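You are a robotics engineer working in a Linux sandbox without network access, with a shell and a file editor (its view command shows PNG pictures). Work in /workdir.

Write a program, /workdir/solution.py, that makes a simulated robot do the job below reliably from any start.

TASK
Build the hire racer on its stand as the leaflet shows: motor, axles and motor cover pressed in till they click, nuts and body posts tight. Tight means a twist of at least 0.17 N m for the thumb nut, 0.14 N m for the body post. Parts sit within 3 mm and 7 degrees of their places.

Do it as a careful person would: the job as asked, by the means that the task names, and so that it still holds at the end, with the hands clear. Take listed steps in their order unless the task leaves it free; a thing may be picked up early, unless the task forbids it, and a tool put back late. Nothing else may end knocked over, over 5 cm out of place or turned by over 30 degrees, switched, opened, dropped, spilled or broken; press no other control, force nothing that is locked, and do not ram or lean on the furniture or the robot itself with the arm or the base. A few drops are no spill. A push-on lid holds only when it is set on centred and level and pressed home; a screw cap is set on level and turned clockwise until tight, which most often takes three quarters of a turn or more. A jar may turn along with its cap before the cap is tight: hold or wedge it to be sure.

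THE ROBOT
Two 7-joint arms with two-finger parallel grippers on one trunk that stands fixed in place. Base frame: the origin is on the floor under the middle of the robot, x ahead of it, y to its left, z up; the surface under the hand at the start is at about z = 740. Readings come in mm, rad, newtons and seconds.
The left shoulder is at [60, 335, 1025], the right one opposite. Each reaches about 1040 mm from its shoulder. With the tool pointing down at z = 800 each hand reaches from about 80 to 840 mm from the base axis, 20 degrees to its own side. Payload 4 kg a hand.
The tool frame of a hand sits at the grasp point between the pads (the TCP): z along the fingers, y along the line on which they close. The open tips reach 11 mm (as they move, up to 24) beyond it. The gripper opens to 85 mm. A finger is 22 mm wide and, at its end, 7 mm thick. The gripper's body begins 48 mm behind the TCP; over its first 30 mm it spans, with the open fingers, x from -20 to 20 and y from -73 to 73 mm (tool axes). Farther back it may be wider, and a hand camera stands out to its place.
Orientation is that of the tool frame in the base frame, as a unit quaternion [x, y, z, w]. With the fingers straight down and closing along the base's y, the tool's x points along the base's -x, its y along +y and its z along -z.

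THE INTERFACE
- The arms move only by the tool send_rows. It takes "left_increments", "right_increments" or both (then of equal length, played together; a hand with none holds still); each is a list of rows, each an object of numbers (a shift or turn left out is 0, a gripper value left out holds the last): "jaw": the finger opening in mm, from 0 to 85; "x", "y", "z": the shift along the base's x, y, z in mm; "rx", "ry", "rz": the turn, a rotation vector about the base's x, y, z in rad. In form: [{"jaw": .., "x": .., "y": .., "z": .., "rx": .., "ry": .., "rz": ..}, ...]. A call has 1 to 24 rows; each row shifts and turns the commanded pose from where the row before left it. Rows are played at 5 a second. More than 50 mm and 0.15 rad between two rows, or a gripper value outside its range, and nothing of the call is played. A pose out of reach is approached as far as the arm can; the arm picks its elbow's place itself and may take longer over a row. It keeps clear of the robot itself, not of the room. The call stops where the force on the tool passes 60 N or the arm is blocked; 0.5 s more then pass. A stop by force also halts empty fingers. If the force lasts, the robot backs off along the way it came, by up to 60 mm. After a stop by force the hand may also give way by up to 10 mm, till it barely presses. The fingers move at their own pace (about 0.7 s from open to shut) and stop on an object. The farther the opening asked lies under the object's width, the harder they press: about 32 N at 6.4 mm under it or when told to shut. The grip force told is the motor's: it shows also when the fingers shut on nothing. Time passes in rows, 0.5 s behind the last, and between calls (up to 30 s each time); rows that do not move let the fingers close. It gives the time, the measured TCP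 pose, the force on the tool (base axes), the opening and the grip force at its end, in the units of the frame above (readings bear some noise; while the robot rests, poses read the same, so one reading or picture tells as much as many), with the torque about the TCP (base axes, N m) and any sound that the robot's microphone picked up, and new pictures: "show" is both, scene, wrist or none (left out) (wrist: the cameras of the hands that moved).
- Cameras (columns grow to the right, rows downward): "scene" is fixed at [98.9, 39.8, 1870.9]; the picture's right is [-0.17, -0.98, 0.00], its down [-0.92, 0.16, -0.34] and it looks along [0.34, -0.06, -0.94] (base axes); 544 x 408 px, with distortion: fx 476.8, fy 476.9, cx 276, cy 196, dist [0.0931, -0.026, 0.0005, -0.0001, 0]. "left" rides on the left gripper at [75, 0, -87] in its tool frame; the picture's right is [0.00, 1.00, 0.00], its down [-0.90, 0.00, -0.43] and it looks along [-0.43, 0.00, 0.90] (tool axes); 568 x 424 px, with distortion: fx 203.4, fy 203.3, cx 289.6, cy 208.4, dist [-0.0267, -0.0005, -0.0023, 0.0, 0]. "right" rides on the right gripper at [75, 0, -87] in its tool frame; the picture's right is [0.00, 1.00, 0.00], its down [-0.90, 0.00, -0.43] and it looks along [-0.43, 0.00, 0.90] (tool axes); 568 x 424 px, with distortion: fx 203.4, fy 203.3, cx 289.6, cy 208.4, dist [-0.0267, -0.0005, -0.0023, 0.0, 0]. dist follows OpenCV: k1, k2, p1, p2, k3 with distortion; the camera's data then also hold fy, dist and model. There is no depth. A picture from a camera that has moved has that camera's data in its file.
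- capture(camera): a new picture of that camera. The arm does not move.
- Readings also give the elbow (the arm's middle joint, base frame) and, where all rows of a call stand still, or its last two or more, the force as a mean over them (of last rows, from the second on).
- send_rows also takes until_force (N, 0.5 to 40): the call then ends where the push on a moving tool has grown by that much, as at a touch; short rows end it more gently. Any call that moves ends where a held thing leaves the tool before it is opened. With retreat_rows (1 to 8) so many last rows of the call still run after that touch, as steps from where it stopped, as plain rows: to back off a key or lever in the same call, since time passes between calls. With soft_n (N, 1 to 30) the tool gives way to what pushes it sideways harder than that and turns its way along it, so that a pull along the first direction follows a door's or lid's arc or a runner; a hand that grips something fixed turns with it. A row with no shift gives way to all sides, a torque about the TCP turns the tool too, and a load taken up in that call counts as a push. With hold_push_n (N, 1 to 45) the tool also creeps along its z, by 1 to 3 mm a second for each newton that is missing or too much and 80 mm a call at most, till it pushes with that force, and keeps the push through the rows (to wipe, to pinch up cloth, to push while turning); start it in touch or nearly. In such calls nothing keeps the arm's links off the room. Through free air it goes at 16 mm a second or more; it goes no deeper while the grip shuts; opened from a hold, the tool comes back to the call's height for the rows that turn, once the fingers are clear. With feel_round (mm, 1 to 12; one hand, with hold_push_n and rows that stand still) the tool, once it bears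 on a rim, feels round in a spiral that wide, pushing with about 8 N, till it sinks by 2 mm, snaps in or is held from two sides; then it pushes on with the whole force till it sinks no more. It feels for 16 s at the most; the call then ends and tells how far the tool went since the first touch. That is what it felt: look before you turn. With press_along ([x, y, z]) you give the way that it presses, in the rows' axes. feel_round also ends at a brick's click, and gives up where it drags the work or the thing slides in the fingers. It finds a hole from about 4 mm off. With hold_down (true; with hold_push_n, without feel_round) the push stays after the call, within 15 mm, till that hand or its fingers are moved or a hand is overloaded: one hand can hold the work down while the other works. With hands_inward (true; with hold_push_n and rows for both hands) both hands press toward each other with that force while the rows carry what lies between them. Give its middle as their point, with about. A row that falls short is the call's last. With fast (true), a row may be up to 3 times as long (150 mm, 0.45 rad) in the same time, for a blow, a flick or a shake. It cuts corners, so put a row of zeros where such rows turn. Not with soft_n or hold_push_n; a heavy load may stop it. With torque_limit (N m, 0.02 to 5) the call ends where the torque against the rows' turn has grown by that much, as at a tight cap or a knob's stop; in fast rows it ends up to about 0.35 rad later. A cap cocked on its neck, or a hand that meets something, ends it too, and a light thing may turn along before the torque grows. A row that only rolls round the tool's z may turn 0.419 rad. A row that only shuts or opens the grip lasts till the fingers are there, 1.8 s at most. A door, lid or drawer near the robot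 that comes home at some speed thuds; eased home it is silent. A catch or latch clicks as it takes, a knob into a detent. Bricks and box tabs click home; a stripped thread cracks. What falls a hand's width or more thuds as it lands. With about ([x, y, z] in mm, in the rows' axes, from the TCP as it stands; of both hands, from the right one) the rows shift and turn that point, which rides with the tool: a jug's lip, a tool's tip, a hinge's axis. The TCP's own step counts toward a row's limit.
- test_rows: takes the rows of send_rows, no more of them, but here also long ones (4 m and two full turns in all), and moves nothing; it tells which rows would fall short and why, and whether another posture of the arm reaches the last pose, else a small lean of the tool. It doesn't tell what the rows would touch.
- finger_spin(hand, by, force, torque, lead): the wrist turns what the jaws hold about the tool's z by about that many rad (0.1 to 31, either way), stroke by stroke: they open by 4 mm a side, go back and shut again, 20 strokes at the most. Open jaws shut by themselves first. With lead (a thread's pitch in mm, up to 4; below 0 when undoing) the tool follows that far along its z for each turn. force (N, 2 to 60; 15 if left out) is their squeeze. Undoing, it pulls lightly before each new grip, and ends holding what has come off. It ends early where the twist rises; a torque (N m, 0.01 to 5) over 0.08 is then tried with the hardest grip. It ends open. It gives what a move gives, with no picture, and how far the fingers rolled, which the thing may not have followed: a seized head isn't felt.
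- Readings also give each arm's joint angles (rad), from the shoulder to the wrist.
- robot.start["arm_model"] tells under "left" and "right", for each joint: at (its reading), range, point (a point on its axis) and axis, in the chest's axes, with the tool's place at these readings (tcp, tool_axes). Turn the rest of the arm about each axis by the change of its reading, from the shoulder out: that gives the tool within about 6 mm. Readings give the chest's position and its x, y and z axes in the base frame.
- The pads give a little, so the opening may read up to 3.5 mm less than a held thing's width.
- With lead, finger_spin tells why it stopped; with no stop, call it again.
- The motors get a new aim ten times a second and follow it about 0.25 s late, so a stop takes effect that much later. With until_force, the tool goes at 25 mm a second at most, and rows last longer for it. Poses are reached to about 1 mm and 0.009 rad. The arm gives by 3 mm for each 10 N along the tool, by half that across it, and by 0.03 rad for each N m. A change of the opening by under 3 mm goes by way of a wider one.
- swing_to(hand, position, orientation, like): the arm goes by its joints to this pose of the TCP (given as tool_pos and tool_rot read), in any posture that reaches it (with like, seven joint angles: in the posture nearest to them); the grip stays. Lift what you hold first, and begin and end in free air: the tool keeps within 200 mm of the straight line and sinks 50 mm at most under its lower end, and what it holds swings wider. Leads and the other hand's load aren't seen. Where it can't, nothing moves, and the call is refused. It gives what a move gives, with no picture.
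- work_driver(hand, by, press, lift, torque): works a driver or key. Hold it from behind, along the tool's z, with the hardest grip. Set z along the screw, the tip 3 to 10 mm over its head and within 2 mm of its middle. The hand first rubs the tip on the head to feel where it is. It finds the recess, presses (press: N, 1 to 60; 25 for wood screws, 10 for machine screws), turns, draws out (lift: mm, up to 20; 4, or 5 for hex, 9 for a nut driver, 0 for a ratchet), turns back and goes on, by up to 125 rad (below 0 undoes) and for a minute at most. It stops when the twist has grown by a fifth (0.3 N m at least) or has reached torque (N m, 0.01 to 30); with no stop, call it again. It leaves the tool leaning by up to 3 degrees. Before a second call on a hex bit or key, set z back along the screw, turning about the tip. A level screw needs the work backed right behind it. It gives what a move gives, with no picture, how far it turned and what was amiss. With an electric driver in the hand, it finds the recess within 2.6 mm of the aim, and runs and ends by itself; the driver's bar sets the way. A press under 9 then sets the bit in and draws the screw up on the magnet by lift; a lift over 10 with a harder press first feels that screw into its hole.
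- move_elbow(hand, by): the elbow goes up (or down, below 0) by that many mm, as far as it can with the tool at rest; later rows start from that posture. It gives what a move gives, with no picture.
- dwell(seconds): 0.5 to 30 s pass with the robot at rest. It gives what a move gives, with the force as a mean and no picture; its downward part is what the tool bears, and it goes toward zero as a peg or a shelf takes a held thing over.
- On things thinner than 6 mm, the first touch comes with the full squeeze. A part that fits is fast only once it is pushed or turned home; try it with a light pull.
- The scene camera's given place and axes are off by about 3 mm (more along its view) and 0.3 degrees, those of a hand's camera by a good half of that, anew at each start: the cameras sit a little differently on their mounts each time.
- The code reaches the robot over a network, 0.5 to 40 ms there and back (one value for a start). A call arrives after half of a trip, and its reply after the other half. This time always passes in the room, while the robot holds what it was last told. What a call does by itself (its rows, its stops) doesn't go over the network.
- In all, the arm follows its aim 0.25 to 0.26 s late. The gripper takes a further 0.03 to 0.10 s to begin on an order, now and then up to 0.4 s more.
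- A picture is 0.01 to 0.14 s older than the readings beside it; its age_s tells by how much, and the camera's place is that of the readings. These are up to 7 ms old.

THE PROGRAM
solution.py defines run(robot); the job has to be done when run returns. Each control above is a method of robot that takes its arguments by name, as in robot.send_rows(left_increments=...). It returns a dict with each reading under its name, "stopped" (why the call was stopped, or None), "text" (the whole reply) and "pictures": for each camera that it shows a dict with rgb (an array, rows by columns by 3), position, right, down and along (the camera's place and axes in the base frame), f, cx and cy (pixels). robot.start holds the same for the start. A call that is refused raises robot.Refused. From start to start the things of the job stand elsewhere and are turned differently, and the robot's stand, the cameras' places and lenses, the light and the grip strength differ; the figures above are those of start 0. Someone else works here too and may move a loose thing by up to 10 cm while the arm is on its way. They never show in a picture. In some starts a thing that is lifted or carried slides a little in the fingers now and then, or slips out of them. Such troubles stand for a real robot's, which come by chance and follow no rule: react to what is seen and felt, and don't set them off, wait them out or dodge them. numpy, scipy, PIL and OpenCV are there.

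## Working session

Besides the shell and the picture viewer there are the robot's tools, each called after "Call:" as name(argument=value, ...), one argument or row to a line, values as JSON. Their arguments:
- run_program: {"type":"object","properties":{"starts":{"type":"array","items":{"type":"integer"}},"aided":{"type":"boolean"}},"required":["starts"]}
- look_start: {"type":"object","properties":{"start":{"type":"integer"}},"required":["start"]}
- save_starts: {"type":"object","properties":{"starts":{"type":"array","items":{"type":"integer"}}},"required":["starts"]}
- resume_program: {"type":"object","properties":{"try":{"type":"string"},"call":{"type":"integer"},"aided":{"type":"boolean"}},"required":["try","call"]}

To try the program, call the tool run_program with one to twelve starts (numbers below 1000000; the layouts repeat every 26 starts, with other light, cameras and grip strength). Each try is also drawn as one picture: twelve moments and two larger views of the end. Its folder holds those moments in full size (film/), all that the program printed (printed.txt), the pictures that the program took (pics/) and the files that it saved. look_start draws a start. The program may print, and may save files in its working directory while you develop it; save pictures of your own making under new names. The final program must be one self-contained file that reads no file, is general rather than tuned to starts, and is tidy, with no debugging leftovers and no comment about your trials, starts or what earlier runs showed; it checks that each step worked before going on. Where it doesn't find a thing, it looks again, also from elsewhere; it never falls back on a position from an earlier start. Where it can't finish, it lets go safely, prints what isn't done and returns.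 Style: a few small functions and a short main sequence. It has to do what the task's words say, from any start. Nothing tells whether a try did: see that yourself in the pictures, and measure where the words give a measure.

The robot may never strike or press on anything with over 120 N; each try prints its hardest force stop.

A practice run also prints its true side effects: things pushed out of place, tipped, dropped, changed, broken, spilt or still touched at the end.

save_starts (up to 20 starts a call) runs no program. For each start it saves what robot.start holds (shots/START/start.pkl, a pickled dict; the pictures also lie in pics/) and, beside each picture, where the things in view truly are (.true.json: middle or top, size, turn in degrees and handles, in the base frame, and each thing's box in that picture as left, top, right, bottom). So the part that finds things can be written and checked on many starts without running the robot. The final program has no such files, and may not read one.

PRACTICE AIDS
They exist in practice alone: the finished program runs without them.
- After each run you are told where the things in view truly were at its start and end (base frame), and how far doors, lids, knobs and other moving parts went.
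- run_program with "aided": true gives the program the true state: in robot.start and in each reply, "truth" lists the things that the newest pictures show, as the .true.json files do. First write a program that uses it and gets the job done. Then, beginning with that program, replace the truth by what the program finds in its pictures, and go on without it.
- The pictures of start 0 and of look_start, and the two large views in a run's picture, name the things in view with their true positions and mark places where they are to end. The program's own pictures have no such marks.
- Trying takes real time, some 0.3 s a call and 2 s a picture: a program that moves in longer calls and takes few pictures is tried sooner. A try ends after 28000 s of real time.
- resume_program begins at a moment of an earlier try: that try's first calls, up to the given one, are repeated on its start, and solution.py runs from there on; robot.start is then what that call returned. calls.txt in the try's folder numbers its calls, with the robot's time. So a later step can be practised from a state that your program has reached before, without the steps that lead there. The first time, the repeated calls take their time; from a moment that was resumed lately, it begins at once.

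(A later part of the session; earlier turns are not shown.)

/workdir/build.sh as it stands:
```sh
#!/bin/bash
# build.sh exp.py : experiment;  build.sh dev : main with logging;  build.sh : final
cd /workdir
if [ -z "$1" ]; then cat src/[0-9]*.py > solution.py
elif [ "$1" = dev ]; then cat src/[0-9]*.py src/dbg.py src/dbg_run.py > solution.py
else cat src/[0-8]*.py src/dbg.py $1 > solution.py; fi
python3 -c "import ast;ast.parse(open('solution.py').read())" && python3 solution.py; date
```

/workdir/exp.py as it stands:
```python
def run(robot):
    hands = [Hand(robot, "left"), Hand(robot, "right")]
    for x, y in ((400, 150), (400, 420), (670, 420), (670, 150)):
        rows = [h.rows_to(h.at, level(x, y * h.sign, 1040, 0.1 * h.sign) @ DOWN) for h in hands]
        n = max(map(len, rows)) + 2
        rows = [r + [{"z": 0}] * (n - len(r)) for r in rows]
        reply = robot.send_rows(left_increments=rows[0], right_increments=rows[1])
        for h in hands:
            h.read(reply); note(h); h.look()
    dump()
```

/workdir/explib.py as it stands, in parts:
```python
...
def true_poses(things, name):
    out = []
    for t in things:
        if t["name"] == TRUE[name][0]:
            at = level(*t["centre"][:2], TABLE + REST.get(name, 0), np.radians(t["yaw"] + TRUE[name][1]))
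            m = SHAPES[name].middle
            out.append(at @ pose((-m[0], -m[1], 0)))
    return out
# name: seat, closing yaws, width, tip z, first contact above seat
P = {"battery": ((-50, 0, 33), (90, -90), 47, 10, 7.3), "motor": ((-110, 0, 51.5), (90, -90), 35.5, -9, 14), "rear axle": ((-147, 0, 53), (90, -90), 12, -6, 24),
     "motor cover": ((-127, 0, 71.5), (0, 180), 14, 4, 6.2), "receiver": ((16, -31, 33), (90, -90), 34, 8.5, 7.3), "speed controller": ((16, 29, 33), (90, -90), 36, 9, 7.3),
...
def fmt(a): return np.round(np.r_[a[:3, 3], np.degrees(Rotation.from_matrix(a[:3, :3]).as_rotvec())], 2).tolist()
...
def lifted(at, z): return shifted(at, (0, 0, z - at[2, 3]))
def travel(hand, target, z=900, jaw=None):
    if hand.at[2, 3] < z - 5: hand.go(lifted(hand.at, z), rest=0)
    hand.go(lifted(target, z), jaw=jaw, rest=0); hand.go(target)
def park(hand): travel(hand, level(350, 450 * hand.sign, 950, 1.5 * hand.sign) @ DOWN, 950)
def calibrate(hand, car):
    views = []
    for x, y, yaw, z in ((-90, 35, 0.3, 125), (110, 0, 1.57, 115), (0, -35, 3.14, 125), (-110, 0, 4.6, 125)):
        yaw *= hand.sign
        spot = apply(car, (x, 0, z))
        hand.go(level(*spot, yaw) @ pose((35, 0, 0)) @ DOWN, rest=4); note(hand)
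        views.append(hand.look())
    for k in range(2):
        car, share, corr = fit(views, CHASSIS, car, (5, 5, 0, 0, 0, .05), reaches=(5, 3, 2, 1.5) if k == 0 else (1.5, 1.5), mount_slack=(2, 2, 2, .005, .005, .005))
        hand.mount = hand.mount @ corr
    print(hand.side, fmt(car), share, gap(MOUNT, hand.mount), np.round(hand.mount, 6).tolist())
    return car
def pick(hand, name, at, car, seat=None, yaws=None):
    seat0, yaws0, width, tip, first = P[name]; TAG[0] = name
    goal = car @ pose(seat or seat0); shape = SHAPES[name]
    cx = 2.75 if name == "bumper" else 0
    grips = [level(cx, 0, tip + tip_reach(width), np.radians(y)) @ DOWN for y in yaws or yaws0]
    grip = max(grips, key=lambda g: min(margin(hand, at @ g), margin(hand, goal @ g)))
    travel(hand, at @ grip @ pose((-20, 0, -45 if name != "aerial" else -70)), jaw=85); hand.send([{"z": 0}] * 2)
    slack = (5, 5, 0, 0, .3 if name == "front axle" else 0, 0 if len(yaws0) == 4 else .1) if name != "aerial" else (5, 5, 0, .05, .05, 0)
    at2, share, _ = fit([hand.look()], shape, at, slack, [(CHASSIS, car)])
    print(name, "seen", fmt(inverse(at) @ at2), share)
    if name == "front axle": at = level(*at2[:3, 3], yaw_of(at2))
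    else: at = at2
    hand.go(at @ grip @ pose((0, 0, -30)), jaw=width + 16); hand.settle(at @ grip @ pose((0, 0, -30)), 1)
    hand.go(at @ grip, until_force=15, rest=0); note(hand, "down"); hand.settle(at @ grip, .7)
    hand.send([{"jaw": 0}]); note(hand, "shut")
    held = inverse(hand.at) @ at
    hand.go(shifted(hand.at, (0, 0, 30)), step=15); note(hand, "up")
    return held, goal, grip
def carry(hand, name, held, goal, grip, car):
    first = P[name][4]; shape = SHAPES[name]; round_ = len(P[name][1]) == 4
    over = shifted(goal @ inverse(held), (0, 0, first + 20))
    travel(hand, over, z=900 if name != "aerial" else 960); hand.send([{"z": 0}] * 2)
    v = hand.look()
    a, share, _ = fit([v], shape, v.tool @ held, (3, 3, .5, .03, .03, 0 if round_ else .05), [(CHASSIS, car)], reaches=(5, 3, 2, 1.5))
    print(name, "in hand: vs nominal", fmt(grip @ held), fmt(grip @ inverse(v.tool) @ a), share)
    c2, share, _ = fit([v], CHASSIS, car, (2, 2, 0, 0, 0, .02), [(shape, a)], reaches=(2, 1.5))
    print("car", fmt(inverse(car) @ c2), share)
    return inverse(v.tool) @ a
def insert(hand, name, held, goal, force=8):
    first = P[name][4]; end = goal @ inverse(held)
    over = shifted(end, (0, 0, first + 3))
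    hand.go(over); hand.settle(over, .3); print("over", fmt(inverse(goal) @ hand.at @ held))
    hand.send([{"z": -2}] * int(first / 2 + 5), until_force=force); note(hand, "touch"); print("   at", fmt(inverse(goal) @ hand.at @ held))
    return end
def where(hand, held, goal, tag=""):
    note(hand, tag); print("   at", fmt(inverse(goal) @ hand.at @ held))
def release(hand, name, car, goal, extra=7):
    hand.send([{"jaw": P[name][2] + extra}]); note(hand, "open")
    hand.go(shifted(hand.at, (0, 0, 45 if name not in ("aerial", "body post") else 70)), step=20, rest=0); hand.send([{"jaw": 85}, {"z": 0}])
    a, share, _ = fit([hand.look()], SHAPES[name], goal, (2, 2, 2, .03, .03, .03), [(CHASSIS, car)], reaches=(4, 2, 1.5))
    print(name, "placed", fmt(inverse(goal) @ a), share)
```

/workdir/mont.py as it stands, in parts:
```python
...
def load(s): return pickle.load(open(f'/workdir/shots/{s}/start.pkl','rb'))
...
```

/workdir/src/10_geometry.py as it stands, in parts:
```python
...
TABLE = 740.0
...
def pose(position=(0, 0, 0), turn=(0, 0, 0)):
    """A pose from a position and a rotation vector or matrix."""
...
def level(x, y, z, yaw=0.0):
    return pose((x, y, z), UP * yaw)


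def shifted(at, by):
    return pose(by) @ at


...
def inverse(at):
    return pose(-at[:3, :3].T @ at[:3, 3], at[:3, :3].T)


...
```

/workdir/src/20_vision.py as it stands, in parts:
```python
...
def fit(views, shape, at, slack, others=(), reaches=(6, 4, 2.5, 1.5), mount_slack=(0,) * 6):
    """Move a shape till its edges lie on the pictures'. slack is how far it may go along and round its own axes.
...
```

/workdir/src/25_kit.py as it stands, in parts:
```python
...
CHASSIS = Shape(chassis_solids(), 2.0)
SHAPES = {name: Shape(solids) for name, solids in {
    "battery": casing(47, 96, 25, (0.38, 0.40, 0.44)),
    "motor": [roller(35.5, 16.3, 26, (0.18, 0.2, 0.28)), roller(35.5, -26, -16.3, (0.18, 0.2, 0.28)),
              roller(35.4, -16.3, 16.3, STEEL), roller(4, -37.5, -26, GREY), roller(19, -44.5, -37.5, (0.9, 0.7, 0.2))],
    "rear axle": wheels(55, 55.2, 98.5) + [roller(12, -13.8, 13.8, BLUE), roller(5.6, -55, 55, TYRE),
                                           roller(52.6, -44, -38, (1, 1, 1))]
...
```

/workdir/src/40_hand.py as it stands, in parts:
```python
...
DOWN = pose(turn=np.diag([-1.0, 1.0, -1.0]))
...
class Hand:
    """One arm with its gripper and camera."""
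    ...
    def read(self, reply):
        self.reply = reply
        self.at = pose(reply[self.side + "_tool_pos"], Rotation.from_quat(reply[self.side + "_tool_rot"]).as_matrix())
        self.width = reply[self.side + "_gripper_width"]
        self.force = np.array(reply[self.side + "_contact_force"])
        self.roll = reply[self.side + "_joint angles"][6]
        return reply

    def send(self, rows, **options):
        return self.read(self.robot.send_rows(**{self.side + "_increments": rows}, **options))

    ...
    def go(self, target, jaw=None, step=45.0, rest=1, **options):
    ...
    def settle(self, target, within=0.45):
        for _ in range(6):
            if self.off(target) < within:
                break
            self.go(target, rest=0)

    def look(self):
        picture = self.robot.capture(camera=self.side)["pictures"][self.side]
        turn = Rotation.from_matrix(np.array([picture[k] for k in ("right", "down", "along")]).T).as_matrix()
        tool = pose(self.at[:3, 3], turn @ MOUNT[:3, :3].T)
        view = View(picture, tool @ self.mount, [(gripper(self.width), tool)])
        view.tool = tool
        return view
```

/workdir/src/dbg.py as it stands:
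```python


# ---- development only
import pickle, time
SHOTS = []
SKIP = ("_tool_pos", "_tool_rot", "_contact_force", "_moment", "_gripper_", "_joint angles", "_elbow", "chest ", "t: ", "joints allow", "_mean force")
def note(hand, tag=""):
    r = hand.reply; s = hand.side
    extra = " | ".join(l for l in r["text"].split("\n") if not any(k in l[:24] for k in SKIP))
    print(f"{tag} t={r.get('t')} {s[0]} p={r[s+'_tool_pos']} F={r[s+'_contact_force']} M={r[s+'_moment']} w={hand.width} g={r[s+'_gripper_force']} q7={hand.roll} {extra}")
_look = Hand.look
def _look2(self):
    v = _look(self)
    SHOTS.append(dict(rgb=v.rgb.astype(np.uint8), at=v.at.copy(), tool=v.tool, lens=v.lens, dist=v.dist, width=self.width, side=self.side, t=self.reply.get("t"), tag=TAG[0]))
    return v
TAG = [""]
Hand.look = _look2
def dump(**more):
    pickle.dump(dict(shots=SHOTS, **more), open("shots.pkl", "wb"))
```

```bash
cd /workdir; ls -l --time-style=full-iso runs/*/printed.txt | tail -13; cat runs/009*/printed.txt | cut -c1-200
```

```text
-rw-r--r-- 1 agent agent  8133 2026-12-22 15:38:41.691245357 +0000 runs/008_start0/printed.txt
-rw-r--r-- 1 agent agent   793 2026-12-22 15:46:35.067262659 +0000 runs/009_start0/printed.txt
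-rw-r--r-- 1 agent agent   781 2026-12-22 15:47:06.203263797 +0000 runs/009_start1/printed.txt
-rw-r--r-- 1 agent agent  1085 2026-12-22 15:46:14.047261891 +0000 runs/009_start10/printed.txt
-rw-r--r-- 1 agent agent   787 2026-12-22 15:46:07.111261637 +0000 runs/009_start11/printed.txt
-rw-r--r-- 1 agent agent   785 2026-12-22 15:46:34.439262636 +0000 runs/009_start2/printed.txt
-rw-r--r-- 1 agent agent   787 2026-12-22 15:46:36.795262722 +0000 runs/009_start3/printed.txt
-rw-r--r-- 1 agent agent   784 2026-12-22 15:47:06.143263795 +0000 runs/009_start4/printed.txt
-rw-r--r-- 1 agent agent  1079 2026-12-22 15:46:10.967261778 +0000 runs/009_start5/printed.txt
-rw-r--r-- 1 agent agent   788 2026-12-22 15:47:03.895263713 +0000 runs/009_start6/printed.txt
-rw-r--r-- 1 agent agent   789 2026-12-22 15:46:36.067262696 +0000 runs/009_start7/printed.txt
-rw-r--r-- 1 agent agent   785 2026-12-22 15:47:03.279263690 +0000 runs/009_start8/printed.txt
-rw-r--r-- 1 agent agent   783 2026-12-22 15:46:09.439261722 +0000 runs/009_start9/printed.txt
 t=1.6 l p=[399.5, 149.3, 1039.2] F=[0.7, -0.9, 0.6] M=[-0.02, -0.03, -0.03] w=85.2 g=0.0 q7=2.445 
 t=1.6 r p=[402.6, -149.3, 1039.7] F=[0.5, 0.3, -0.3] M=[-0.01, 0.0, -0.02] w=85.1 g=0.2 q7=2.224 
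 t=4.5 l p=[400.9, 419.8, 1041.0] F=[0.2, -0.3, -0.8] M=[0.0, -0.02, -0.01] w=85.2 g=0.1 q7=3.061 
 t=4.5 r p=[396.8, -422.2, 1039.8] F=[-0.3, -0.2, 1.4] M=[-0.03, -0.01, -0.01] w=85.1 g=0.0 q7=3.039 
 t=7.0 l p=[669.9, 421.9, 1038.4] F=[-0.2, -0.2, 0.3] M=[0.02, 0.0, 0.01] w=85.2 g=0.1 q7=2.964 
 t=7.0 r p=[672.0, -416.6, 1040.5] F=[-0.6, 0.4, -0.8] M=[0.01, 0.03, -0.01] w=85.1 g=0.0 q7=2.941 
 t=9.4 l p=[668.7, 150.1, 1042.0] F=[-0.4, -0.5, 0.3] M=[0.0, -0.03, 0.0] w=85.2 g=0.0 q7=2.595 
 t=9.4 r p=[667.7, -151.6, 1041.4] F=[0.0, 0.5, 0.8] M=[-0.02, 0.01, -0.03] w=85.1 g=0.1 q7=2.562 
 t=1.8 l p=[398.9, 150.2, 1037.4] F=[-1.1, 0.4, 0.1] M=[0.0, 0.04, 0.02] w=85.2 g=0.1 q7=2.185 
 t=1.8 r p=[400.6, -150.1, 1040.3] F=[-0.3, 0.4, 1.0] M=[-0.03, 0.01, 0.0] w=85.1 g=0.1 q7=2.342 
 t=4.2 l p=[401.7, 417.4, 1040.5] F=[0.4, -0.3, 1.1] M=[-0.03, -0.01, 0.03] w=85.2 g=0.0 q7=2.878 
 t=4.2 r p=[400.7, -421.5, 1040.0] F=[-0.4, 0.0, -0.5] M=[0.0, 0.04, -0.04] w=85.1 g=0.1 q7=3.063 
 t=6.5 l p=[667.8, 422.0, 1042.5] F=[-0.3, 0.1, 0.0] M=[0.05, 0.0, -0.03] w=85.2 g=0.1 q7=2.92 
 t=6.5 r p=[669.1, -418.8, 1041.2] F=[0.1, 0.2, -0.1] M=[0.0, -0.05, 0.01] w=85.1 g=0.0 q7=2.964 
 t=8.9 l p=[670.3, 150.4, 1037.0] F=[-0.7, 0.0, 0.0] M=[-0.01, 0.02, 0.01] w=85.2 g=0.0 q7=2.552 
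 t=8.9 r p=[669.7, -149.8, 1039.6] F=[-0.1, 0.2, 0.5] M=[0.02, 0.0, 0.03] w=85.1 g=0.0 q7=2.587 
 t=2.4 l p=[399.2, 149.3, 1039.6] F=[0.4, 0.8, -0.2] M=[0.0, 0.0, 0.01] w=85.1 g=0.0 q7=2.557 
 t=2.4 r p=[400.0, -150.0, 1040.4] F=[-0.4, 1.3, -0.9] M=[0.02, 0.0, 0.02] w=85.3 g=0.1 q7=-2.997 
 t=6.1 l p=[400.6, 421.7, 1040.5] F=[-0.3, 0.2, 0.3] M=[0.01, 0.0, 0.01] w=85.1 g=0.0 q7=3.063 
 t=6.1 r p=[399.5, -419.7, 1038.4] F=[1.0, -0.1, 0.3] M=[-0.01, 0.02, 0.03] w=85.3 g=0.1 q7=-2.377 
 t=8.6 l p=[670.2, 419.4, 1040.7] F=[0.1, 0.7, -0.5] M=[-0.02, -0.01, -0.02] w=85.1 g=0.1 q7=2.96 
 t=8.6 r p=[670.7, -420.0, 1040.4] F=[-0.4, 0.9, 0.1] M=[0.03, -0.02, 0.03] w=85.3 g=0.0 q7=-2.763 
 t=11.3 l p=[671.5, 148.7, 1039.0] F=[-0.3, -0.2, 0.2] M=[-0.04, 0.05, -0.02] w=85.1 g=0.2 q7=2.59 right hand out of reach, approached as far as the arm can: row 7 (row 7: joint 6, 7 at its end (1 is 
 t=11.3 r p=[667.5, -189.3, 1038.4] F=[-0.4, -0.2, -0.3] M=[0.0, 0.01, 0.0] w=85.3 g=0.1 q7=-3.065 right hand out of reach, approached as far as the arm can: row 7 (row 7: joint 6, 7 at its end (1 is 
 t=1.5 l p=[399.4, 150.8, 1040.2] F=[0.4, 0.3, 0.0] M=[-0.01, 0.02, -0.05] w=85.1 g=0.1 q7=2.227 
 t=1.5 r p=[398.5, -148.9, 1039.8] F=[-0.3, -0.5, 0.2] M=[-0.04, -0.01, 0.0] w=85.2 g=0.0 q7=2.07 
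 t=3.9 l p=[398.5, 420.9, 1038.7] F=[0.4, 0.2, 0.2] M=[0.0, 0.01, -0.01] w=85.1 g=0.1 q7=3.018 
 t=3.9 r p=[400.1, -420.4, 1038.5] F=[-0.7, -0.3, 0.5] M=[0.0, -0.04, 0.01] w=85.2 g=0.1 q7=2.672 
 t=6.5 l p=[671.8, 419.9, 1042.0] F=[0.0, -1.0, -0.3] M=[0.03, -0.01, -0.03] w=85.1 g=0.1 q7=2.953 
 t=6.5 r p=[670.3, -418.7, 1039.2] F=[-0.5, -0.9, 0.3] M=[-0.01, 0.01, 0.02] w=85.2 g=0.1 q7=2.878 
 t=8.7 l p=[669.3, 149.6, 1039.7] F=[-0.1, 0.1, 0.4] M=[0.0, -0.01, 0.0] w=85.1 g=0.0 q7=2.583 
 t=8.7 r p=[669.6, -150.9, 1040.4] F=[-0.2, -0.2, -0.4] M=[0.0, 0.03, 0.02] w=85.2 g=0.1 q7=2.524 
 t=1.6 l p=[400.0, 149.6, 1041.2] F=[0.8, -0.3, -0.2] M=[0.01, 0.0, 0.02] w=85.1 g=0.0 q7=2.433 
 t=1.6 r p=[400.0, -149.5, 1041.2] F=[-0.4, 0.0, -0.5] M=[0.01, -0.01, 0.02] w=84.9 g=0.0 q7=2.173 
 t=4.5 l p=[398.8, 420.0, 1039.6] F=[-0.6, 0.1, 0.2] M=[-0.02, 0.01, -0.04] w=85.1 g=0.1 q7=3.065 
 t=4.5 r p=[397.5, -420.2, 1039.9] F=[-0.2, -0.1, 0.2] M=[0.0, 0.02, -0.01] w=84.9 g=0.1 q7=2.834 
 t=7.0 l p=[671.4, 420.2, 1038.5] F=[0.5, -0.5, -0.5] M=[0.01, -0.01, 0.01] w=85.1 g=0.1 q7=2.964 
 t=7.0 r p=[672.2, -420.0, 1037.4] F=[-0.5, 0.5, 0.1] M=[0.0, -0.05, 0.0] w=84.9 g=0.0 q7=2.916 
 t=9.4 l p=[669.1, 147.1, 1041.8] F=[1.3, 0.1, 0.1] M=[0.0, 0.01, 0.02] w=85.1 g=0.2 q7=2.59 
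 t=9.4 r p=[668.6, -150.5, 1042.4] F=[0.1, 0.1, 0.2] M=[-0.01, -0.01, -0.01] w=84.9 g=0.0 q7=2.543 
 t=1.4 l p=[400.0, 149.0, 1041.2] F=[0.7, 0.0, 0.2] M=[0.03, 0.01, 0.02] w=85.2 g=0.2 q7=2.456 
 t=1.4 r p=[398.1, -149.1, 1040.4] F=[1.0, -0.3, 0.5] M=[-0.01, 0.03, -0.01] w=85.0 g=0.0 q7=2.34 
 t=4.3 l p=[400.8, 417.3, 1036.9] F=[0.4, 0.2, -0.8] M=[0.0, 0.01, 0.0] w=85.2 g=0.0 q7=3.061 
 t=4.3 r p=[399.3, -421.0, 1040.4] F=[0.3, 0.1, -0.8] M=[0.03, -0.01, 0.01] w=85.0 g=0.0 q7=3.063 
 t=6.9 l p=[667.9, 428.9, 1044.5] F=[0.4, -0.2, -0.1] M=[0.01, -0.01, -0.01] w=85.2 g=0.1 q7=2.99 
 t=6.9 r p=[675.6, -420.1, 1036.3] F=[-0.4, -0.6, -0.6] M=[0.0, -0.03, -0.03] w=85.0 g=0.1 q7=2.971 
 t=9.3 l p=[671.9, 145.7, 1039.7] F=[0.0, 0.2, -0.2] M=[0.02, -0.01, 0.01] w=85.2 g=0.0 q7=2.594 
 t=9.3 r p=[666.6, -148.6, 1042.1] F=[-0.7, 0.2, 0.1] M=[0.02, -0.01, -0.03] w=85.0 g=0.0 q7=2.585 
 t=1.8 l p=[399.7, 147.9, 1042.6] F=[0.1, -0.3, -0.2] M=[-0.01, 0.0, 0.02] w=85.2 g=0.1 q7=2.147 
 t=1.8 r p=[399.5, -149.5, 1040.9] F=[0.5, -0.7, -0.1] M=[-0.01, 0.01, 0.01] w=85.3 g=0.1 q7=2.295 
 t=4.3 l p=[401.1, 420.8, 1037.0] F=[-0.4, 0.3, 0.4] M=[-0.02, -0.03, -0.01] w=85.2 g=0.0 q7=2.81 
 t=4.3 r p=[400.9, -421.5, 1038.8] F=[0.1, -0.5, 0.5] M=[0.0, 0.01, 0.01] w=85.3 g=0.1 q7=3.061 
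 t=6.6 l p=[670.2, 423.3, 1040.9] F=[0.5, -0.4, -0.3] M=[-0.01, 0.02, 0.01] w=85.2 g=0.1 q7=2.901 
 t=6.6 r p=[669.4, -418.8, 1039.2] F=[0.0, 0.0, 0.2] M=[0.0, 0.0, 0.01] w=85.3 g=0.1 q7=2.955 
 t=9.1 l p=[669.2, 147.7, 1040.0] F=[-1.1, 0.5, -0.5] M=[0.02, 0.01, 0.0] w=85.2 g=0.0 q7=2.543 
 t=9.1 r p=[668.5, -150.5, 1040.9] F=[-0.4, -0.2, -0.3] M=[0.0, 0.04, 0.01] w=85.3 g=0.1 q7=2.594 
 t=2.0 l p=[397.1, 148.6, 1038.8] F=[0.2, -0.3, -0.4] M=[0.01, -0.02, 0.0] w=85.3 g=0.1 q7=2.398 
 t=2.0 r p=[396.8, -149.3, 1041.1] F=[-0.8, 0.0, -0.3] M=[0.04, 0.03, -0.04] w=84.8 g=0.0 q7=2.016 
 t=4.8 l p=[401.6, 420.9, 1041.4] F=[-0.6, 0.2, 0.6] M=[-0.01, 0.03, 0.02] w=85.3 g=0.2 q7=3.061 
 t=4.8 r p=[401.8, -419.9, 1040.1] F=[0.4, -0.5, 0.0] M=[-0.01, -0.01, 0.02] w=84.8 g=0.1 q7=2.52 
 t=7.1 l p=[666.6, 422.3, 1041.1] F=[-0.4, -0.3, -0.4] M=[0.0, 0.01, -0.03] w=85.3 g=0.1 q7=2.965 
 t=7.1 r p=[673.6, -422.4, 1039.5] F=[0.9, 0.8, 0.5] M=[-0.04, -0.02, -0.04] w=84.8 g=0.2 q7=2.855 
 t=9.9 l p=[674.7, 150.2, 1039.0] F=[0.5, -0.7, -1.3] M=[0.03, 0.0, 0.0] w=85.3 g=0.1 q7=2.611 right hand out of reach, approached as far as the arm can: row 7 (row 7: joint 1 at its end (1 is at the 
 t=9.9 r p=[668.2, -181.4, 1037.9] F=[0.1, -0.2, 0.6] M=[0.01, -0.05, 0.02] w=84.8 g=0.1 q7=2.435 right hand out of reach, approached as far as the arm can: row 7 (row 7: joint 1 at its end (1 is at t
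 t=1.8 l p=[402.0, 150.9, 1039.9] F=[-0.2, 0.4, 0.5] M=[0.01, -0.01, 0.04] w=85.1 g=0.0 q7=2.41 
 t=1.8 r p=[402.3, -149.9, 1040.8] F=[-0.9, 0.8, 0.8] M=[-0.03, -0.01, 0.01] w=84.9 g=0.1 q7=2.107 
 t=4.8 l p=[397.2, 419.4, 1040.0] F=[0.0, -0.2, 0.3] M=[0.02, -0.02, -0.01] w=85.1 g=0.0 q7=3.058 
 t=4.8 r p=[398.2, -418.7, 1040.6] F=[0.3, -0.6, -0.4] M=[0.01, -0.01, 0.01] w=84.9 g=0.2 q7=2.747 
 t=7.2 l p=[670.6, 419.8, 1041.2] F=[0.0, 0.2, -0.9] M=[0.01, 0.01, -0.01] w=85.1 g=0.1 q7=2.96 
 t=7.2 r p=[669.7, -420.6, 1038.4] F=[0.8, -0.1, 0.2] M=[0.0, 0.01, -0.03] w=84.9 g=0.0 q7=2.896 
 t=9.9 l p=[670.3, 149.2, 1039.4] F=[-0.1, -0.7, 0.4] M=[0.02, -0.01, -0.01] w=85.1 g=0.1 q7=2.594 
 t=9.9 r p=[671.5, -150.7, 1038.6] F=[0.3, 1.2, 0.4] M=[0.0, 0.01, -0.01] w=84.9 g=0.2 q7=2.546 
 t=1.5 l p=[400.9, 150.3, 1039.0] F=[-0.3, -0.6, 1.8] M=[-0.04, 0.0, 0.02] w=85.4 g=0.0 q7=2.293 
 t=1.5 r p=[399.5, -151.5, 1038.5] F=[-0.8, 0.7, 0.2] M=[0.02, -0.02, -0.02] w=85.1 g=0.1 q7=2.124 
 t=3.9 l p=[399.9, 419.8, 1040.3] F=[0.1, 0.6, 0.4] M=[-0.04, 0.0, 0.0] w=85.4 g=0.1 q7=3.061 
 t=3.9 r p=[402.3, -421.9, 1042.1] F=[-0.3, -0.8, 0.0] M=[-0.02, -0.01, -0.02] w=85.1 g=0.1 q7=2.786 
 t=6.4 l p=[672.7, 420.4, 1042.0] F=[-0.3, -0.3, 0.2] M=[0.03, 0.03, -0.01] w=85.4 g=0.0 q7=2.974 
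 t=6.4 r p=[668.7, -417.5, 1041.5] F=[0.1, -0.1, 0.6] M=[-0.01, -0.02, 0.0] w=85.1 g=0.0 q7=2.894 
 t=8.9 l p=[667.4, 147.6, 1039.9] F=[0.7, 0.5, -0.1] M=[0.01, 0.0, -0.01] w=85.4 g=0.0 q7=2.583 
 t=8.9 r p=[668.6, -148.9, 1037.4] F=[1.1, -0.3, -0.6] M=[-0.02, 0.01, 0.0] w=85.1 g=0.1 q7=2.531 
 t=1.4 l p=[400.8, 148.9, 1040.8] F=[-0.3, -1.3, 0.8] M=[-0.04, 0.0, -0.01] w=85.1 g=0.0 q7=2.433 
 t=1.4 r p=[399.9, -149.0, 1037.4] F=[0.6, -0.2, 0.2] M=[0.01, 0.02, 0.03] w=85.3 g=0.1 q7=2.327 
 t=4.3 l p=[401.7, 423.2, 1039.0] F=[0.0, 0.7, 0.1] M=[-0.01, 0.02, -0.02] w=85.1 g=0.1 q7=3.061 
 t=4.3 r p=[402.2, -420.2, 1043.3] F=[0.6, 0.8, -0.7] M=[0.01, -0.03, -0.04] w=85.3 g=0.1 q7=3.06 
 t=6.6 l p=[670.0, 415.6, 1038.5] F=[0.3, 0.3, -0.1] M=[-0.02, 0.0, 0.02] w=85.1 g=0.0 q7=2.948 
 t=6.6 r p=[667.3, -419.5, 1043.9] F=[0.2, -0.7, 0.0] M=[0.02, 0.0, 0.03] w=85.3 g=0.0 q7=2.965 
 t=8.8 l p=[668.6, 152.0, 1039.8] F=[0.5, -0.3, -0.4] M=[0.03, 0.03, -0.02] w=85.1 g=0.1 q7=2.59 
 t=8.8 r p=[668.8, -151.2, 1036.6] F=[0.4, -0.1, -0.2] M=[0.01, -0.01, 0.0] w=85.3 g=0.2 q7=2.592 
 t=1.8 l p=[398.7, 148.6, 1040.8] F=[0.5, -0.5, -0.8] M=[0.04, 0.0, -0.03] w=85.3 g=0.1 q7=2.361 
 t=1.8 r p=[399.3, -150.1, 1040.3] F=[0.3, 0.1, 0.0] M=[0.03, -0.03, 0.0] w=85.3 g=0.2 q7=2.131 
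 t=4.5 l p=[400.9, 421.3, 1039.6] F=[-0.3, 0.2, 0.2] M=[-0.02, 0.01, 0.0] w=85.3 g=0.1 q7=3.063 
 t=4.5 r p=[401.7, -420.7, 1040.0] F=[0.7, -0.2, 0.5] M=[0.01, 0.03, 0.04] w=85.3 g=0.1 q7=2.82 
 t=6.9 l p=[667.8, 420.6, 1040.2] F=[-0.3, 0.8, 0.2] M=[-0.01, 0.0, 0.02] w=85.3 g=0.1 q7=2.958 
 t=6.9 r p=[667.6, -418.6, 1041.8] F=[0.1, 0.1, -1.3] M=[-0.01, 0.02, 0.03] w=85.3 g=0.0 q7=2.897 
 t=9.2 l p=[673.2, 149.4, 1040.3] F=[-0.1, -0.1, 0.3] M=[-0.01, -0.03, -0.03] w=85.3 g=0.1 q7=2.604 
 t=9.2 r p=[671.5, -150.2, 1038.0] F=[0.0, -0.3, 0.8] M=[0.0, 0.02, 0.02] w=85.3 g=0.1 q7=2.555 
```

```bash
cd /workdir
python3 - <<'E'
from mont import *
np.set_printoptions(precision=2,suppress=True,linewidth=170)
s=load(0)
print(s['arm_model']['right'])
for k in list(range(0,26)):
    s=load(k); print(k,*(np.round(s[h+'_joint angles'],1) for h in('left','right')),np.round(s['right_elbow']),np.round(s['right_tool_pos']),np.round(s['chest position']))
E
```

```text
{'at': [-0.32917, 0.56165, -0.97826, 1.47585, 0.46949, 1.35333, 2.46249], 'range': [[-3.05433, 3.05433], [-2.19911, 2.19911], [-3.05433, 3.05433], [0.03491, 2.53073], [-3.05433, 3.05433], [-2.04204, 2.04204], [-3.05433, 3.05433]], 'point': [[60.0, -330.0, -128.4], [58.3, -335.1, 0.0], [162.2, -377.3, 178.1], [265.2, -408.7, 358.9], [420.5, -276.1, 316.7], [500.9, -211.1, 293.9], [500.8, -210.9, 126.4]], 'axis': [[0.0, 0.0, 1.0], [0.3232, 0.9463, 0.0], [-0.5041, 0.1722, -0.8463], [-0.4839, 0.7554, 0.4419], [-0.7599, -0.6131, 0.2159], [-0.6279, 0.7783, 0.0001], [0.0001, 0.0, 1.0]], 'slides': [False, False, False, False, False, False, False], 'tcp': [500.8, -210.9, -15.6], 'tool_axes': [[-1.0, 0.0003, 0.0001], [0.0003, 1.0, 0.0], [-0.0001, 0.0, -1.0]]}
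0 [-0.1  0.4 -0.4  1.5  0.1  1.3  2.8] [-0.3  0.6 -1.   1.5  0.5  1.4  2.5] [ 265. -409. 1384.] [ 501. -211. 1009.] [  -0.    0. 1025.]
1 [-0.6  0.5 -1.1  1.4  0.4  1.5  2.6] [-0.1  0.6 -0.7  1.4  0.4  1.3  2.5] [ 276. -356. 1386.] [ 518. -164. 1008.] [   0.    0. 1025.]
2 [-0.1  0.2 -0.5  1.6  0.1  1.4  2.7] [-0.4  0.6 -1.1  1.4  0.5  1.5  2.4] [ 262. -421. 1382.] [ 497. -220. 1040.] [  -0.    0. 1025.]
3 [ 0.1  0.3 -0.4  1.3  0.1  1.5  2.6] [-0.2  0.3 -0.8  1.5  0.2  1.4  2.5] [ 185. -358. 1424.] [ 428. -167. 1063.] [  -0.    0. 1025.]
4 [-0.7  0.5 -1.2  1.5  0.4  1.5  2.6] [-0.2  0.5 -0.8  1.3  0.4  1.4  2.5] [ 258. -381. 1391.] [ 508. -194. 1047.] [  -0.    0. 1025.]
5 [ 0.2  0.6 -0.5  1.2  0.3  1.4  2.5] [ 2.1 -0.6  1.4  1.6  0.6  1.6  2.5] [ 186. -530. 1374.] [ 431. -331. 1088.] [   0.   -0. 1025.]
6 [-0.1  0.4 -0.6  1.4  0.2  1.4  2.7] [-0.6  0.6 -1.2  1.6  0.6  1.4  2.4] [ 243. -469. 1379.] [ 476. -262. 1017.] [   0.    0. 1025.]
7 [-0.1  0.6 -0.8  1.3  0.4  1.5  2.5] [-0.5  0.6 -1.2  1.6  0.6  1.4  2.4] [ 254. -455. 1377.] [ 482. -250. 1013.] [  -0.   -0. 1025.]
8 [ 0.1  0.3 -0.5  1.5  0.1  1.4  2.6] [-0.2  0.3 -0.8  1.4  0.2  1.5  2.5] [ 184. -356. 1425.] [ 430. -164. 1094.] [  -0.    0. 1025.]
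9 [-0.2  0.5 -0.7  1.4  0.3  1.4  2.6] [-0.6  0.5 -1.2  1.4  0.5  1.5  2.5] [ 232. -447. 1391.] [ 479. -257. 1078.] [   0.    0. 1025.]
10 [ 0.6  0.7 -0.   0.7  0.   1.7  2.5] [ 0.5  0.3  1.2  1.4 -0.3  1.6 -2.5] [ 190. -261. 1418.] [ 454. -433. 1113.] [   0.   -0. 1025.]
11 [-0.3  0.4 -1.1  1.5  0.3  1.5  2.4] [-0.6  0.6 -1.3  1.5  0.6  1.5  2.4] [ 242. -466. 1377.] [ 478. -258. 1055.] [  -0.   -0. 1025.]
12 [-0.2  0.2 -0.7  1.5  0.1  1.5  2.7] [-0.   0.3 -0.6  1.4  0.2  1.5  2.5] [ 176. -338. 1430.] [ 433. -155. 1100.] [   0.    0. 1025.]
13 [ 0.2  0.3 -0.4  1.4  0.1  1.4  2.6] [-0.3  0.3 -0.9  1.5  0.2  1.5  2.6] [ 157. -367. 1433.] [ 418. -193. 1101.] [   0.    0. 1025.]
14 [ 0.6  0.3 -0.1  1.5  0.   1.4  2.4] [-0.6  0.6 -1.3  1.6  0.5  1.4  2.5] [ 232. -472. 1384.] [ 471. -272. 1030.] [  -0.   -0. 1025.]
15 [ 2.4 -0.6  1.6  1.5  0.6  1.6  2.4] [ 0.   0.6 -0.6  1.3  0.3  1.4  2.5] [ 278. -331. 1385.] [ 525. -142. 1025.] [   0.    0. 1025.]
16 [ 0.2  0.3 -0.5  1.3  0.2  1.5  2.5] [-0.8  0.5 -1.4  1.5  0.5  1.6  2.6] [ 191. -481. 1393.] [ 451. -303. 1083.] [   0.   -0. 1025.]
17 [-0.8  0.7 -1.6  1.5  0.7  1.7  2.4] [ 0.1  0.4 -0.5  1.4  0.2  1.5  2.5] [ 202. -316. 1418.] [ 445. -116. 1079.] [   0.    0. 1025.]
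18 [-0.1  0.3 -0.6  1.5  0.2  1.4  2.6] [-0.7  0.6 -1.5  1.5  0.6  1.5  2.4] [ 231. -502. 1367.] [ 462. -286. 1049.] [  -0.   -0. 1025.]
19 [-0.7  0.5 -1.2  1.5  0.4  1.5  2.6] [-0.2  0.3 -0.8  1.4  0.2  1.5  2.5] [ 175. -363. 1429.] [ 427. -171. 1109.] [   0.    0. 1025.]
20 [-0.3  0.4 -0.7  1.4  0.2  1.4  2.7] [ 0.4  0.4 -0.3  1.3  0.1  1.5  2.5] [ 216. -282. 1412.] [ 454.  -76. 1070.] [  -0.    0. 1025.]
21 [-0.1  0.4 -0.4  1.4  0.2  1.4  2.8] [-0.4  0.5 -1.1  1.4  0.5  1.5  2.5] [ 251. -426. 1387.] [ 494. -227. 1056.] [  -0.    0. 1025.]
22 [-0.3  0.4 -1.1  1.4  0.3  1.5  2.4] [-0.6  0.6 -1.2  1.5  0.5  1.4  2.4] [ 245. -460. 1379.] [ 480. -256. 1031.] [   0.   -0. 1025.]
23 [-0.3  0.5 -0.9  1.4  0.4  1.4  2.5] [-0.1  0.5 -0.8  1.3  0.4  1.4  2.5] [ 264. -367. 1390.] [ 513. -178. 1042.] [   0.   -0. 1025.]
24 [-0.1  0.5 -0.6  1.5  0.3  1.3  2.6] [-0.2  0.3 -0.8  1.5  0.2  1.5  2.5] [ 172. -359. 1430.] [ 425. -174. 1088.] [   0.    0. 1025.]
25 [-0.6  0.4 -1.2  1.5  0.4  1.5  2.6] [-0.1  0.3 -0.7  1.5  0.2  1.4  2.5] [ 195. -345. 1422.] [ 434. -151. 1049.] [   0.   -0. 1025.]
```

```bash
cd /workdir && cat >> src/dbg.py <<'E'
LOG = open("log.txt", "w")
def log(*a):
    import builtins
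    builtins.print(*a, file=LOG, flush=True)
E
python3 - <<'E'
s=open('/workdir/src/dbg.py').read()
s=s.replace('    print(f"{tag}','    extra = extra.split("; the commanded pose now")[0]\n    log(f"{tag}').replace('''p={r[s+'_tool_pos']} F={r[s+'_contact_force']} M={r[s+'_moment']}''','''p={r[s+'_tool_pos']} F={r[s+'_contact_force']} M={r[s+'_moment']}''')
s=s.replace('{extra}")','{extra}".replace(", ", " "))')
open('/workdir/src/dbg.py','w').write(s)
s=open('/workdir/explib.py').read().replace('print(','log(')
s=s.replace('''    a, share, _ = fit([v], shape, v.tool @ held, (3, 3, .5, .03, .03, 0 if round_ else .05), [(CHASSIS, car)], reaches=(5, 3, 2, 1.5))
''','''    best = []
    for dz in (0, 4, 8):
        alongx = abs((grip @ np.array([0, 1, 0, 0]))[0]) > .7
        slack = (.7, 4, 4, .06, .01, .01) if alongx else (4, .7, 4, .01, .06, .01)
        a, share, _ = fit([v], shape, shifted(v.tool @ held, (0, 0, -dz)), slack, [(CHASSIS, car)] + DONE, reaches=(5, 3, 2, 1.5))
        best.append((share - dz * .005, a))
    share, a = max(best, key=lambda b: b[0])
    a0, share0, _ = fit([v], shape, v.tool @ held, (1.5, 1.5, .01, .001, .001, .01), [(CHASSIS, car)] + DONE, reaches=(3, 2, 1.5))
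    log("  tight", fmt(grip @ inverse(v.tool) @ a0), round(share0, 2), "free", fmt(grip @ inverse(v.tool) @ a), round(share, 2))
    if share0 > share - .08: a = a0
''')
s=s.replace('''    log(name, "in hand: vs nominal", fmt(grip @ held), fmt(grip @ inverse(v.tool) @ a), share)
''','''    log("  by table fit", fmt(grip @ held))
''')
s=s.replace('''[(shape, a)], reaches=(2, 1.5))''','''[(shape, a)] + DONE, reaches=(2, 1.5))''')
s=s.replace('''hand.send([{"jaw": 0}]); note(hand, "shut")''','''hand.send([{"jaw": 0}]); note(hand, "shut"); hand.look()''')
s=s.replace('; note(hand, "down"); hand.settle(at @ grip, .7)','; hand.settle(at @ grip, 1)').replace('; note(hand, "up")','')
s=s.replace('''(2, 2, 2, .03, .03, .03), [(CHASSIS, car)], reaches''','''(2, 2, 2, .03, .03, .03), [(CHASSIS, car)] + DONE, reaches''')
s=s.replace('''    log(name, "placed", fmt(inverse(goal) @ a), share)''','''    log(name, "placed", fmt(inverse(goal) @ a), round(share, 2)); DONE.append((SHAPES[name], goal))''')
s=s.replace('''    cx = 2.75 if name == "bumper" else 0
    grips = [level(cx, 0,''','''    cx = 2.75 if name == "bumper" else 0
    cy = 10 * np.sign(at[1, 1]) if name == "battery brace" else 0
    grips = [level(cx, cy,''')
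s=s.replace('jaw=width + 16)','jaw=width + (16 if name != "battery brace" else 7))')
s=s.replace('hand.go(level(*spot, yaw) @ pose((35, 0, 0)) @ DOWN, rest=4); note(hand)','hand.go(level(*spot, yaw) @ pose((35, 0, 0)) @ DOWN, rest=4)')
s=s.replace('"rear axle": ((-147, 0, 53)','"rear axle": ((-147, 0, 54)').replace('(-110, 0, 51.5)','(-110, 0, 52)')
s+='DONE = []\n'
open('/workdir/explib.py','w').write(s)
E
cat > exp1.py <<'E'
def run(robot):
    L, R = Hand(robot, "left"), Hand(robot, "right")
    things = robot.start["truth"]
    car = level(520, -50, TABLE, np.pi / 2)
    try:
        park(L); R.go(level(450, -200, 950, -.3) @ DOWN); calibrate(R, car)
        park(R); L.go(level(450, 200, 950, .3) @ DOWN); calibrate(L, car)
        last = L
        for name in ("battery", "motor", "rear axle", "motor cover", "receiver", "speed controller", "transponder", "servo", "battery brace"):
            hand = R if name in ("motor", "rear axle", "motor cover") else L
            if hand is not last: park(last)
            last = hand
            if name == "motor cover": travel(hand, level(550, -408, 900, -1.5) @ DOWN)
            held, goal, grip = pick(hand, name, true_poses(things, name)[0], car)
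            if name == "motor cover": hand.go(shifted(lifted(hand.at, 850), (-200, 0, 0)))
            held = carry(hand, name, held, goal, grip, car); insert(hand, name, held, goal)
            if (inverse(goal) @ hand.at @ held)[2, 3] > 2.5:
                hand.send([{"z": 0}] * 3, hold_push_n=12, feel_round=3); where(hand, held, goal, "feel")
            if name in ("motor", "rear axle", "motor cover"):
                hand.send([{"z": 0}] * 8, hold_push_n=20); where(hand, held, goal, "push")
            release(hand, name, car, goal)
        park(L)
    finally:
        dump()
E
cat explib.py exp1.py > exp.py; ./build.sh exp.py; rm -f log.txt
```

```text
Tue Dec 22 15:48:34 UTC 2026
```

Call:
run_program(
  starts=[0,26,52],
  aided=true,
)

```text
start 0: the program ran to its end; ended at 367 s after 302 calls; force stops 0; side effects: none; picture: runs/010_start0/film.png
truly, at the start (base frame, mm): short battery middle [374.0, 379.0, 752.0], turned -146.0 degrees; steering servo middle [465.0, 302.0, 756.0], turned -95.0 degrees; speed controller middle [594.0, 160.0, 750.0], turned -120.0 degrees; radio receiver middle [493.0, 382.0, 748.0], turned 56.0 degrees; lap transponder middle [552.0, 327.0, 747.0], turned -158.0 degrees; battery brace middle [458.0, 121.0, 747.0], turned 93.0 degrees; foam bumper middle [765.0, 287.0, 750.0], turned 112.0 degrees; aerial tube middle [617.0, -264.0, 803.0], turned -95.0 degrees; electric motor middle [441.0, -309.0, 758.0], turned -68.0 degrees; rear axle middle [442.0, -436.0, 768.0], turned -70.0 degrees; front axle middle [396.0, -85.0, 766.0], turned -5.0 degrees; motor cover middle [776.0, -408.0, 748.0], turned -103.0 degrees; thumb nut middle [641.0, -60.0, 747.0], turned 57.0 degrees; thumb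 nut middle [363.0, -264.0, 747.0], turned -59.0 degrees; body post middle [419.0, -532.0, 771.0], turned -1.0 degrees; body post middle [645.0, -191.0, 771.0], turned 74.0 degrees
truly, at the end (base frame, mm): short battery middle [520.0, -100.0, 785.0], turned 90.0 degrees; steering servo middle [519.0, 21.0, 789.0], turned -90.0 degrees; speed controller middle [491.0, -34.0, 783.0], turned 90.0 degrees; radio receiver middle [568.0, 414.0, 748.0], turned 59.0 degrees; lap transponder middle [477.0, 12.0, 780.0], turned 90.0 degrees; battery brace middle [520.0, -101.0, 805.0], turned 0.0 degrees; foam bumper middle [765.0, 287.0, 750.0], turned 112.0 degrees; aerial tube middle [617.0, -264.0, 803.0], turned -95.0 degrees; electric motor middle [529.0, -161.0, 792.0], turned -90.0 degrees; rear axle middle [520.0, -198.0, 794.0], turned -90.0 degrees; front axle middle [396.0, -85.0, 766.0], turned -5.0 degrees; motor cover middle [520.0, -178.0, 820.0], turned 90.0 degrees; thumb nut middle [641.0, -60.0, 747.0], turned 57.0 degrees; thumb nut middle [363.0, -264.0, 747.0], turned -59.0 degrees; body post middle [419.0, -532.0, 771.0], turned -1.0 degrees; body post middle [645.0, -191.0, 771.0], turned 74.0 degrees

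start 26: the program ran to its end; ended at 410 s after 320 calls; force stops 2, the hardest at 75 N; side effects: none; picture: runs/010_start26/film.png
truly, at the start (base frame, mm): short battery middle [374.0, 379.0, 752.0], turned -146.0 degrees; steering servo middle [465.0, 302.0, 756.0], turned -95.0 degrees; speed controller middle [594.0, 160.0, 750.0], turned -120.0 degrees; radio receiver middle [493.0, 382.0, 748.0], turned 56.0 degrees; lap transponder middle [552.0, 327.0, 747.0], turned -158.0 degrees; battery brace middle [458.0, 121.0, 747.0], turned 93.0 degrees; foam bumper middle [765.0, 287.0, 750.0], turned 112.0 degrees; aerial tube middle [617.0, -264.0, 803.0], turned -95.0 degrees; electric motor middle [441.0, -309.0, 758.0], turned -68.0 degrees; rear axle middle [442.0, -436.0, 768.0], turned -70.0 degrees; front axle middle [396.0, -85.0, 766.0], turned -5.0 degrees; motor cover middle [776.0, -408.0, 748.0], turned -103.0 degrees; thumb nut middle [641.0, -60.0, 747.0], turned 57.0 degrees; thumb nut middle [363.0, -264.0, 747.0], turned -59.0 degrees; body post middle [419.0, -532.0, 771.0], turned -1.0 degrees; body post middle [645.0, -191.0, 771.0], turned 74.0 degrees
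truly, at the end (base frame, mm): short battery middle [520.0, -100.0, 785.0], turned 90.0 degrees; steering servo middle [519.0, 23.0, 789.0], turned -90.0 degrees; speed controller middle [491.0, -33.0, 783.0], turned 90.0 degrees; radio receiver middle [551.0, -34.0, 785.0], turned 90.0 degrees; lap transponder middle [477.0, 13.0, 780.0], turned 90.0 degrees; battery brace middle [520.0, -101.0, 805.0], turned 0.0 degrees; foam bumper middle [765.0, 287.0, 750.0], turned 112.0 degrees; aerial tube middle [617.0, -264.0, 803.0], turned -95.0 degrees; electric motor middle [528.0, -147.0, 820.0], turned -71.0 degrees; rear axle middle [520.0, -197.0, 794.0], turned -90.0 degrees; front axle middle [396.0, -85.0, 766.0], turned -5.0 degrees; motor cover middle [523.0, -200.0, 826.0], turned 86.0 degrees; thumb nut middle [641.0, -60.0, 747.0], turned 57.0 degrees; thumb nut middle [363.0, -264.0, 747.0], turned -59.0 degrees; body post middle [419.0, -532.0, 771.0], turned -1.0 degrees; body post middle [645.0, -191.0, 771.0], turned 74.0 degrees

start 52: the program ran to its end; ended at 383 s after 294 calls; force stops 2, the hardest at 68 N; side effects: none; picture: runs/010_start52/film.png
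truly, at the start (base frame, mm): short battery middle [374.0, 379.0, 752.0], turned -146.0 degrees; steering servo middle [465.0, 302.0, 756.0], turned -95.0 degrees; speed controller middle [594.0, 160.0, 750.0], turned -120.0 degrees; radio receiver middle [493.0, 382.0, 748.0], turned 56.0 degrees; lap transponder middle [552.0, 327.0, 747.0], turned -158.0 degrees; battery brace middle [458.0, 121.0, 747.0], turned 93.0 degrees; foam bumper middle [765.0, 287.0, 750.0], turned 112.0 degrees; aerial tube middle [617.0, -264.0, 803.0], turned -95.0 degrees; electric motor middle [441.0, -309.0, 758.0], turned -68.0 degrees; rear axle middle [442.0, -436.0, 768.0], turned -70.0 degrees; front axle middle [396.0, -85.0, 766.0], turned -5.0 degrees; motor cover middle [776.0, -408.0, 748.0], turned -103.0 degrees; thumb nut middle [641.0, -60.0, 747.0], turned 57.0 degrees; thumb nut middle [363.0, -264.0, 747.0], turned -59.0 degrees; body post middle [419.0, -532.0, 771.0], turned -1.0 degrees; body post middle [645.0, -191.0, 771.0], turned 74.0 degrees
truly, at the end (base frame, mm): short battery middle [519.0, -100.0, 785.0], turned 89.0 degrees; steering servo middle [520.0, 22.0, 789.0], turned -90.0 degrees; speed controller middle [491.0, -33.0, 783.0], turned 90.0 degrees; radio receiver middle [550.0, -34.0, 781.0], turned 89.0 degrees; lap transponder middle [477.0, 13.0, 780.0], turned 90.0 degrees; battery brace middle [520.0, -100.0, 805.0], turned 0.0 degrees; foam bumper middle [765.0, 287.0, 750.0], turned 112.0 degrees; aerial tube middle [617.0, -264.0, 803.0], turned -95.0 degrees; electric motor middle [527.0, -156.0, 818.0], turned -86.0 degrees; rear axle middle [521.0, -197.0, 805.0], turned -90.0 degrees; front axle middle [396.0, -85.0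, 766.0], turned -5.0 degrees; motor cover middle [525.0, -185.0, 832.0], turned 96.0 degrees; thumb nut middle [641.0, -60.0, 747.0], turned 57.0 degrees; thumb nut middle [363.0, -264.0, 747.0], turned -59.0 degrees; body post middle [419.0, -532.0, 771.0], turned -1.0 degrees; body post middle [645.0, -191.0, 771.0], turned 74.0 degrees
```

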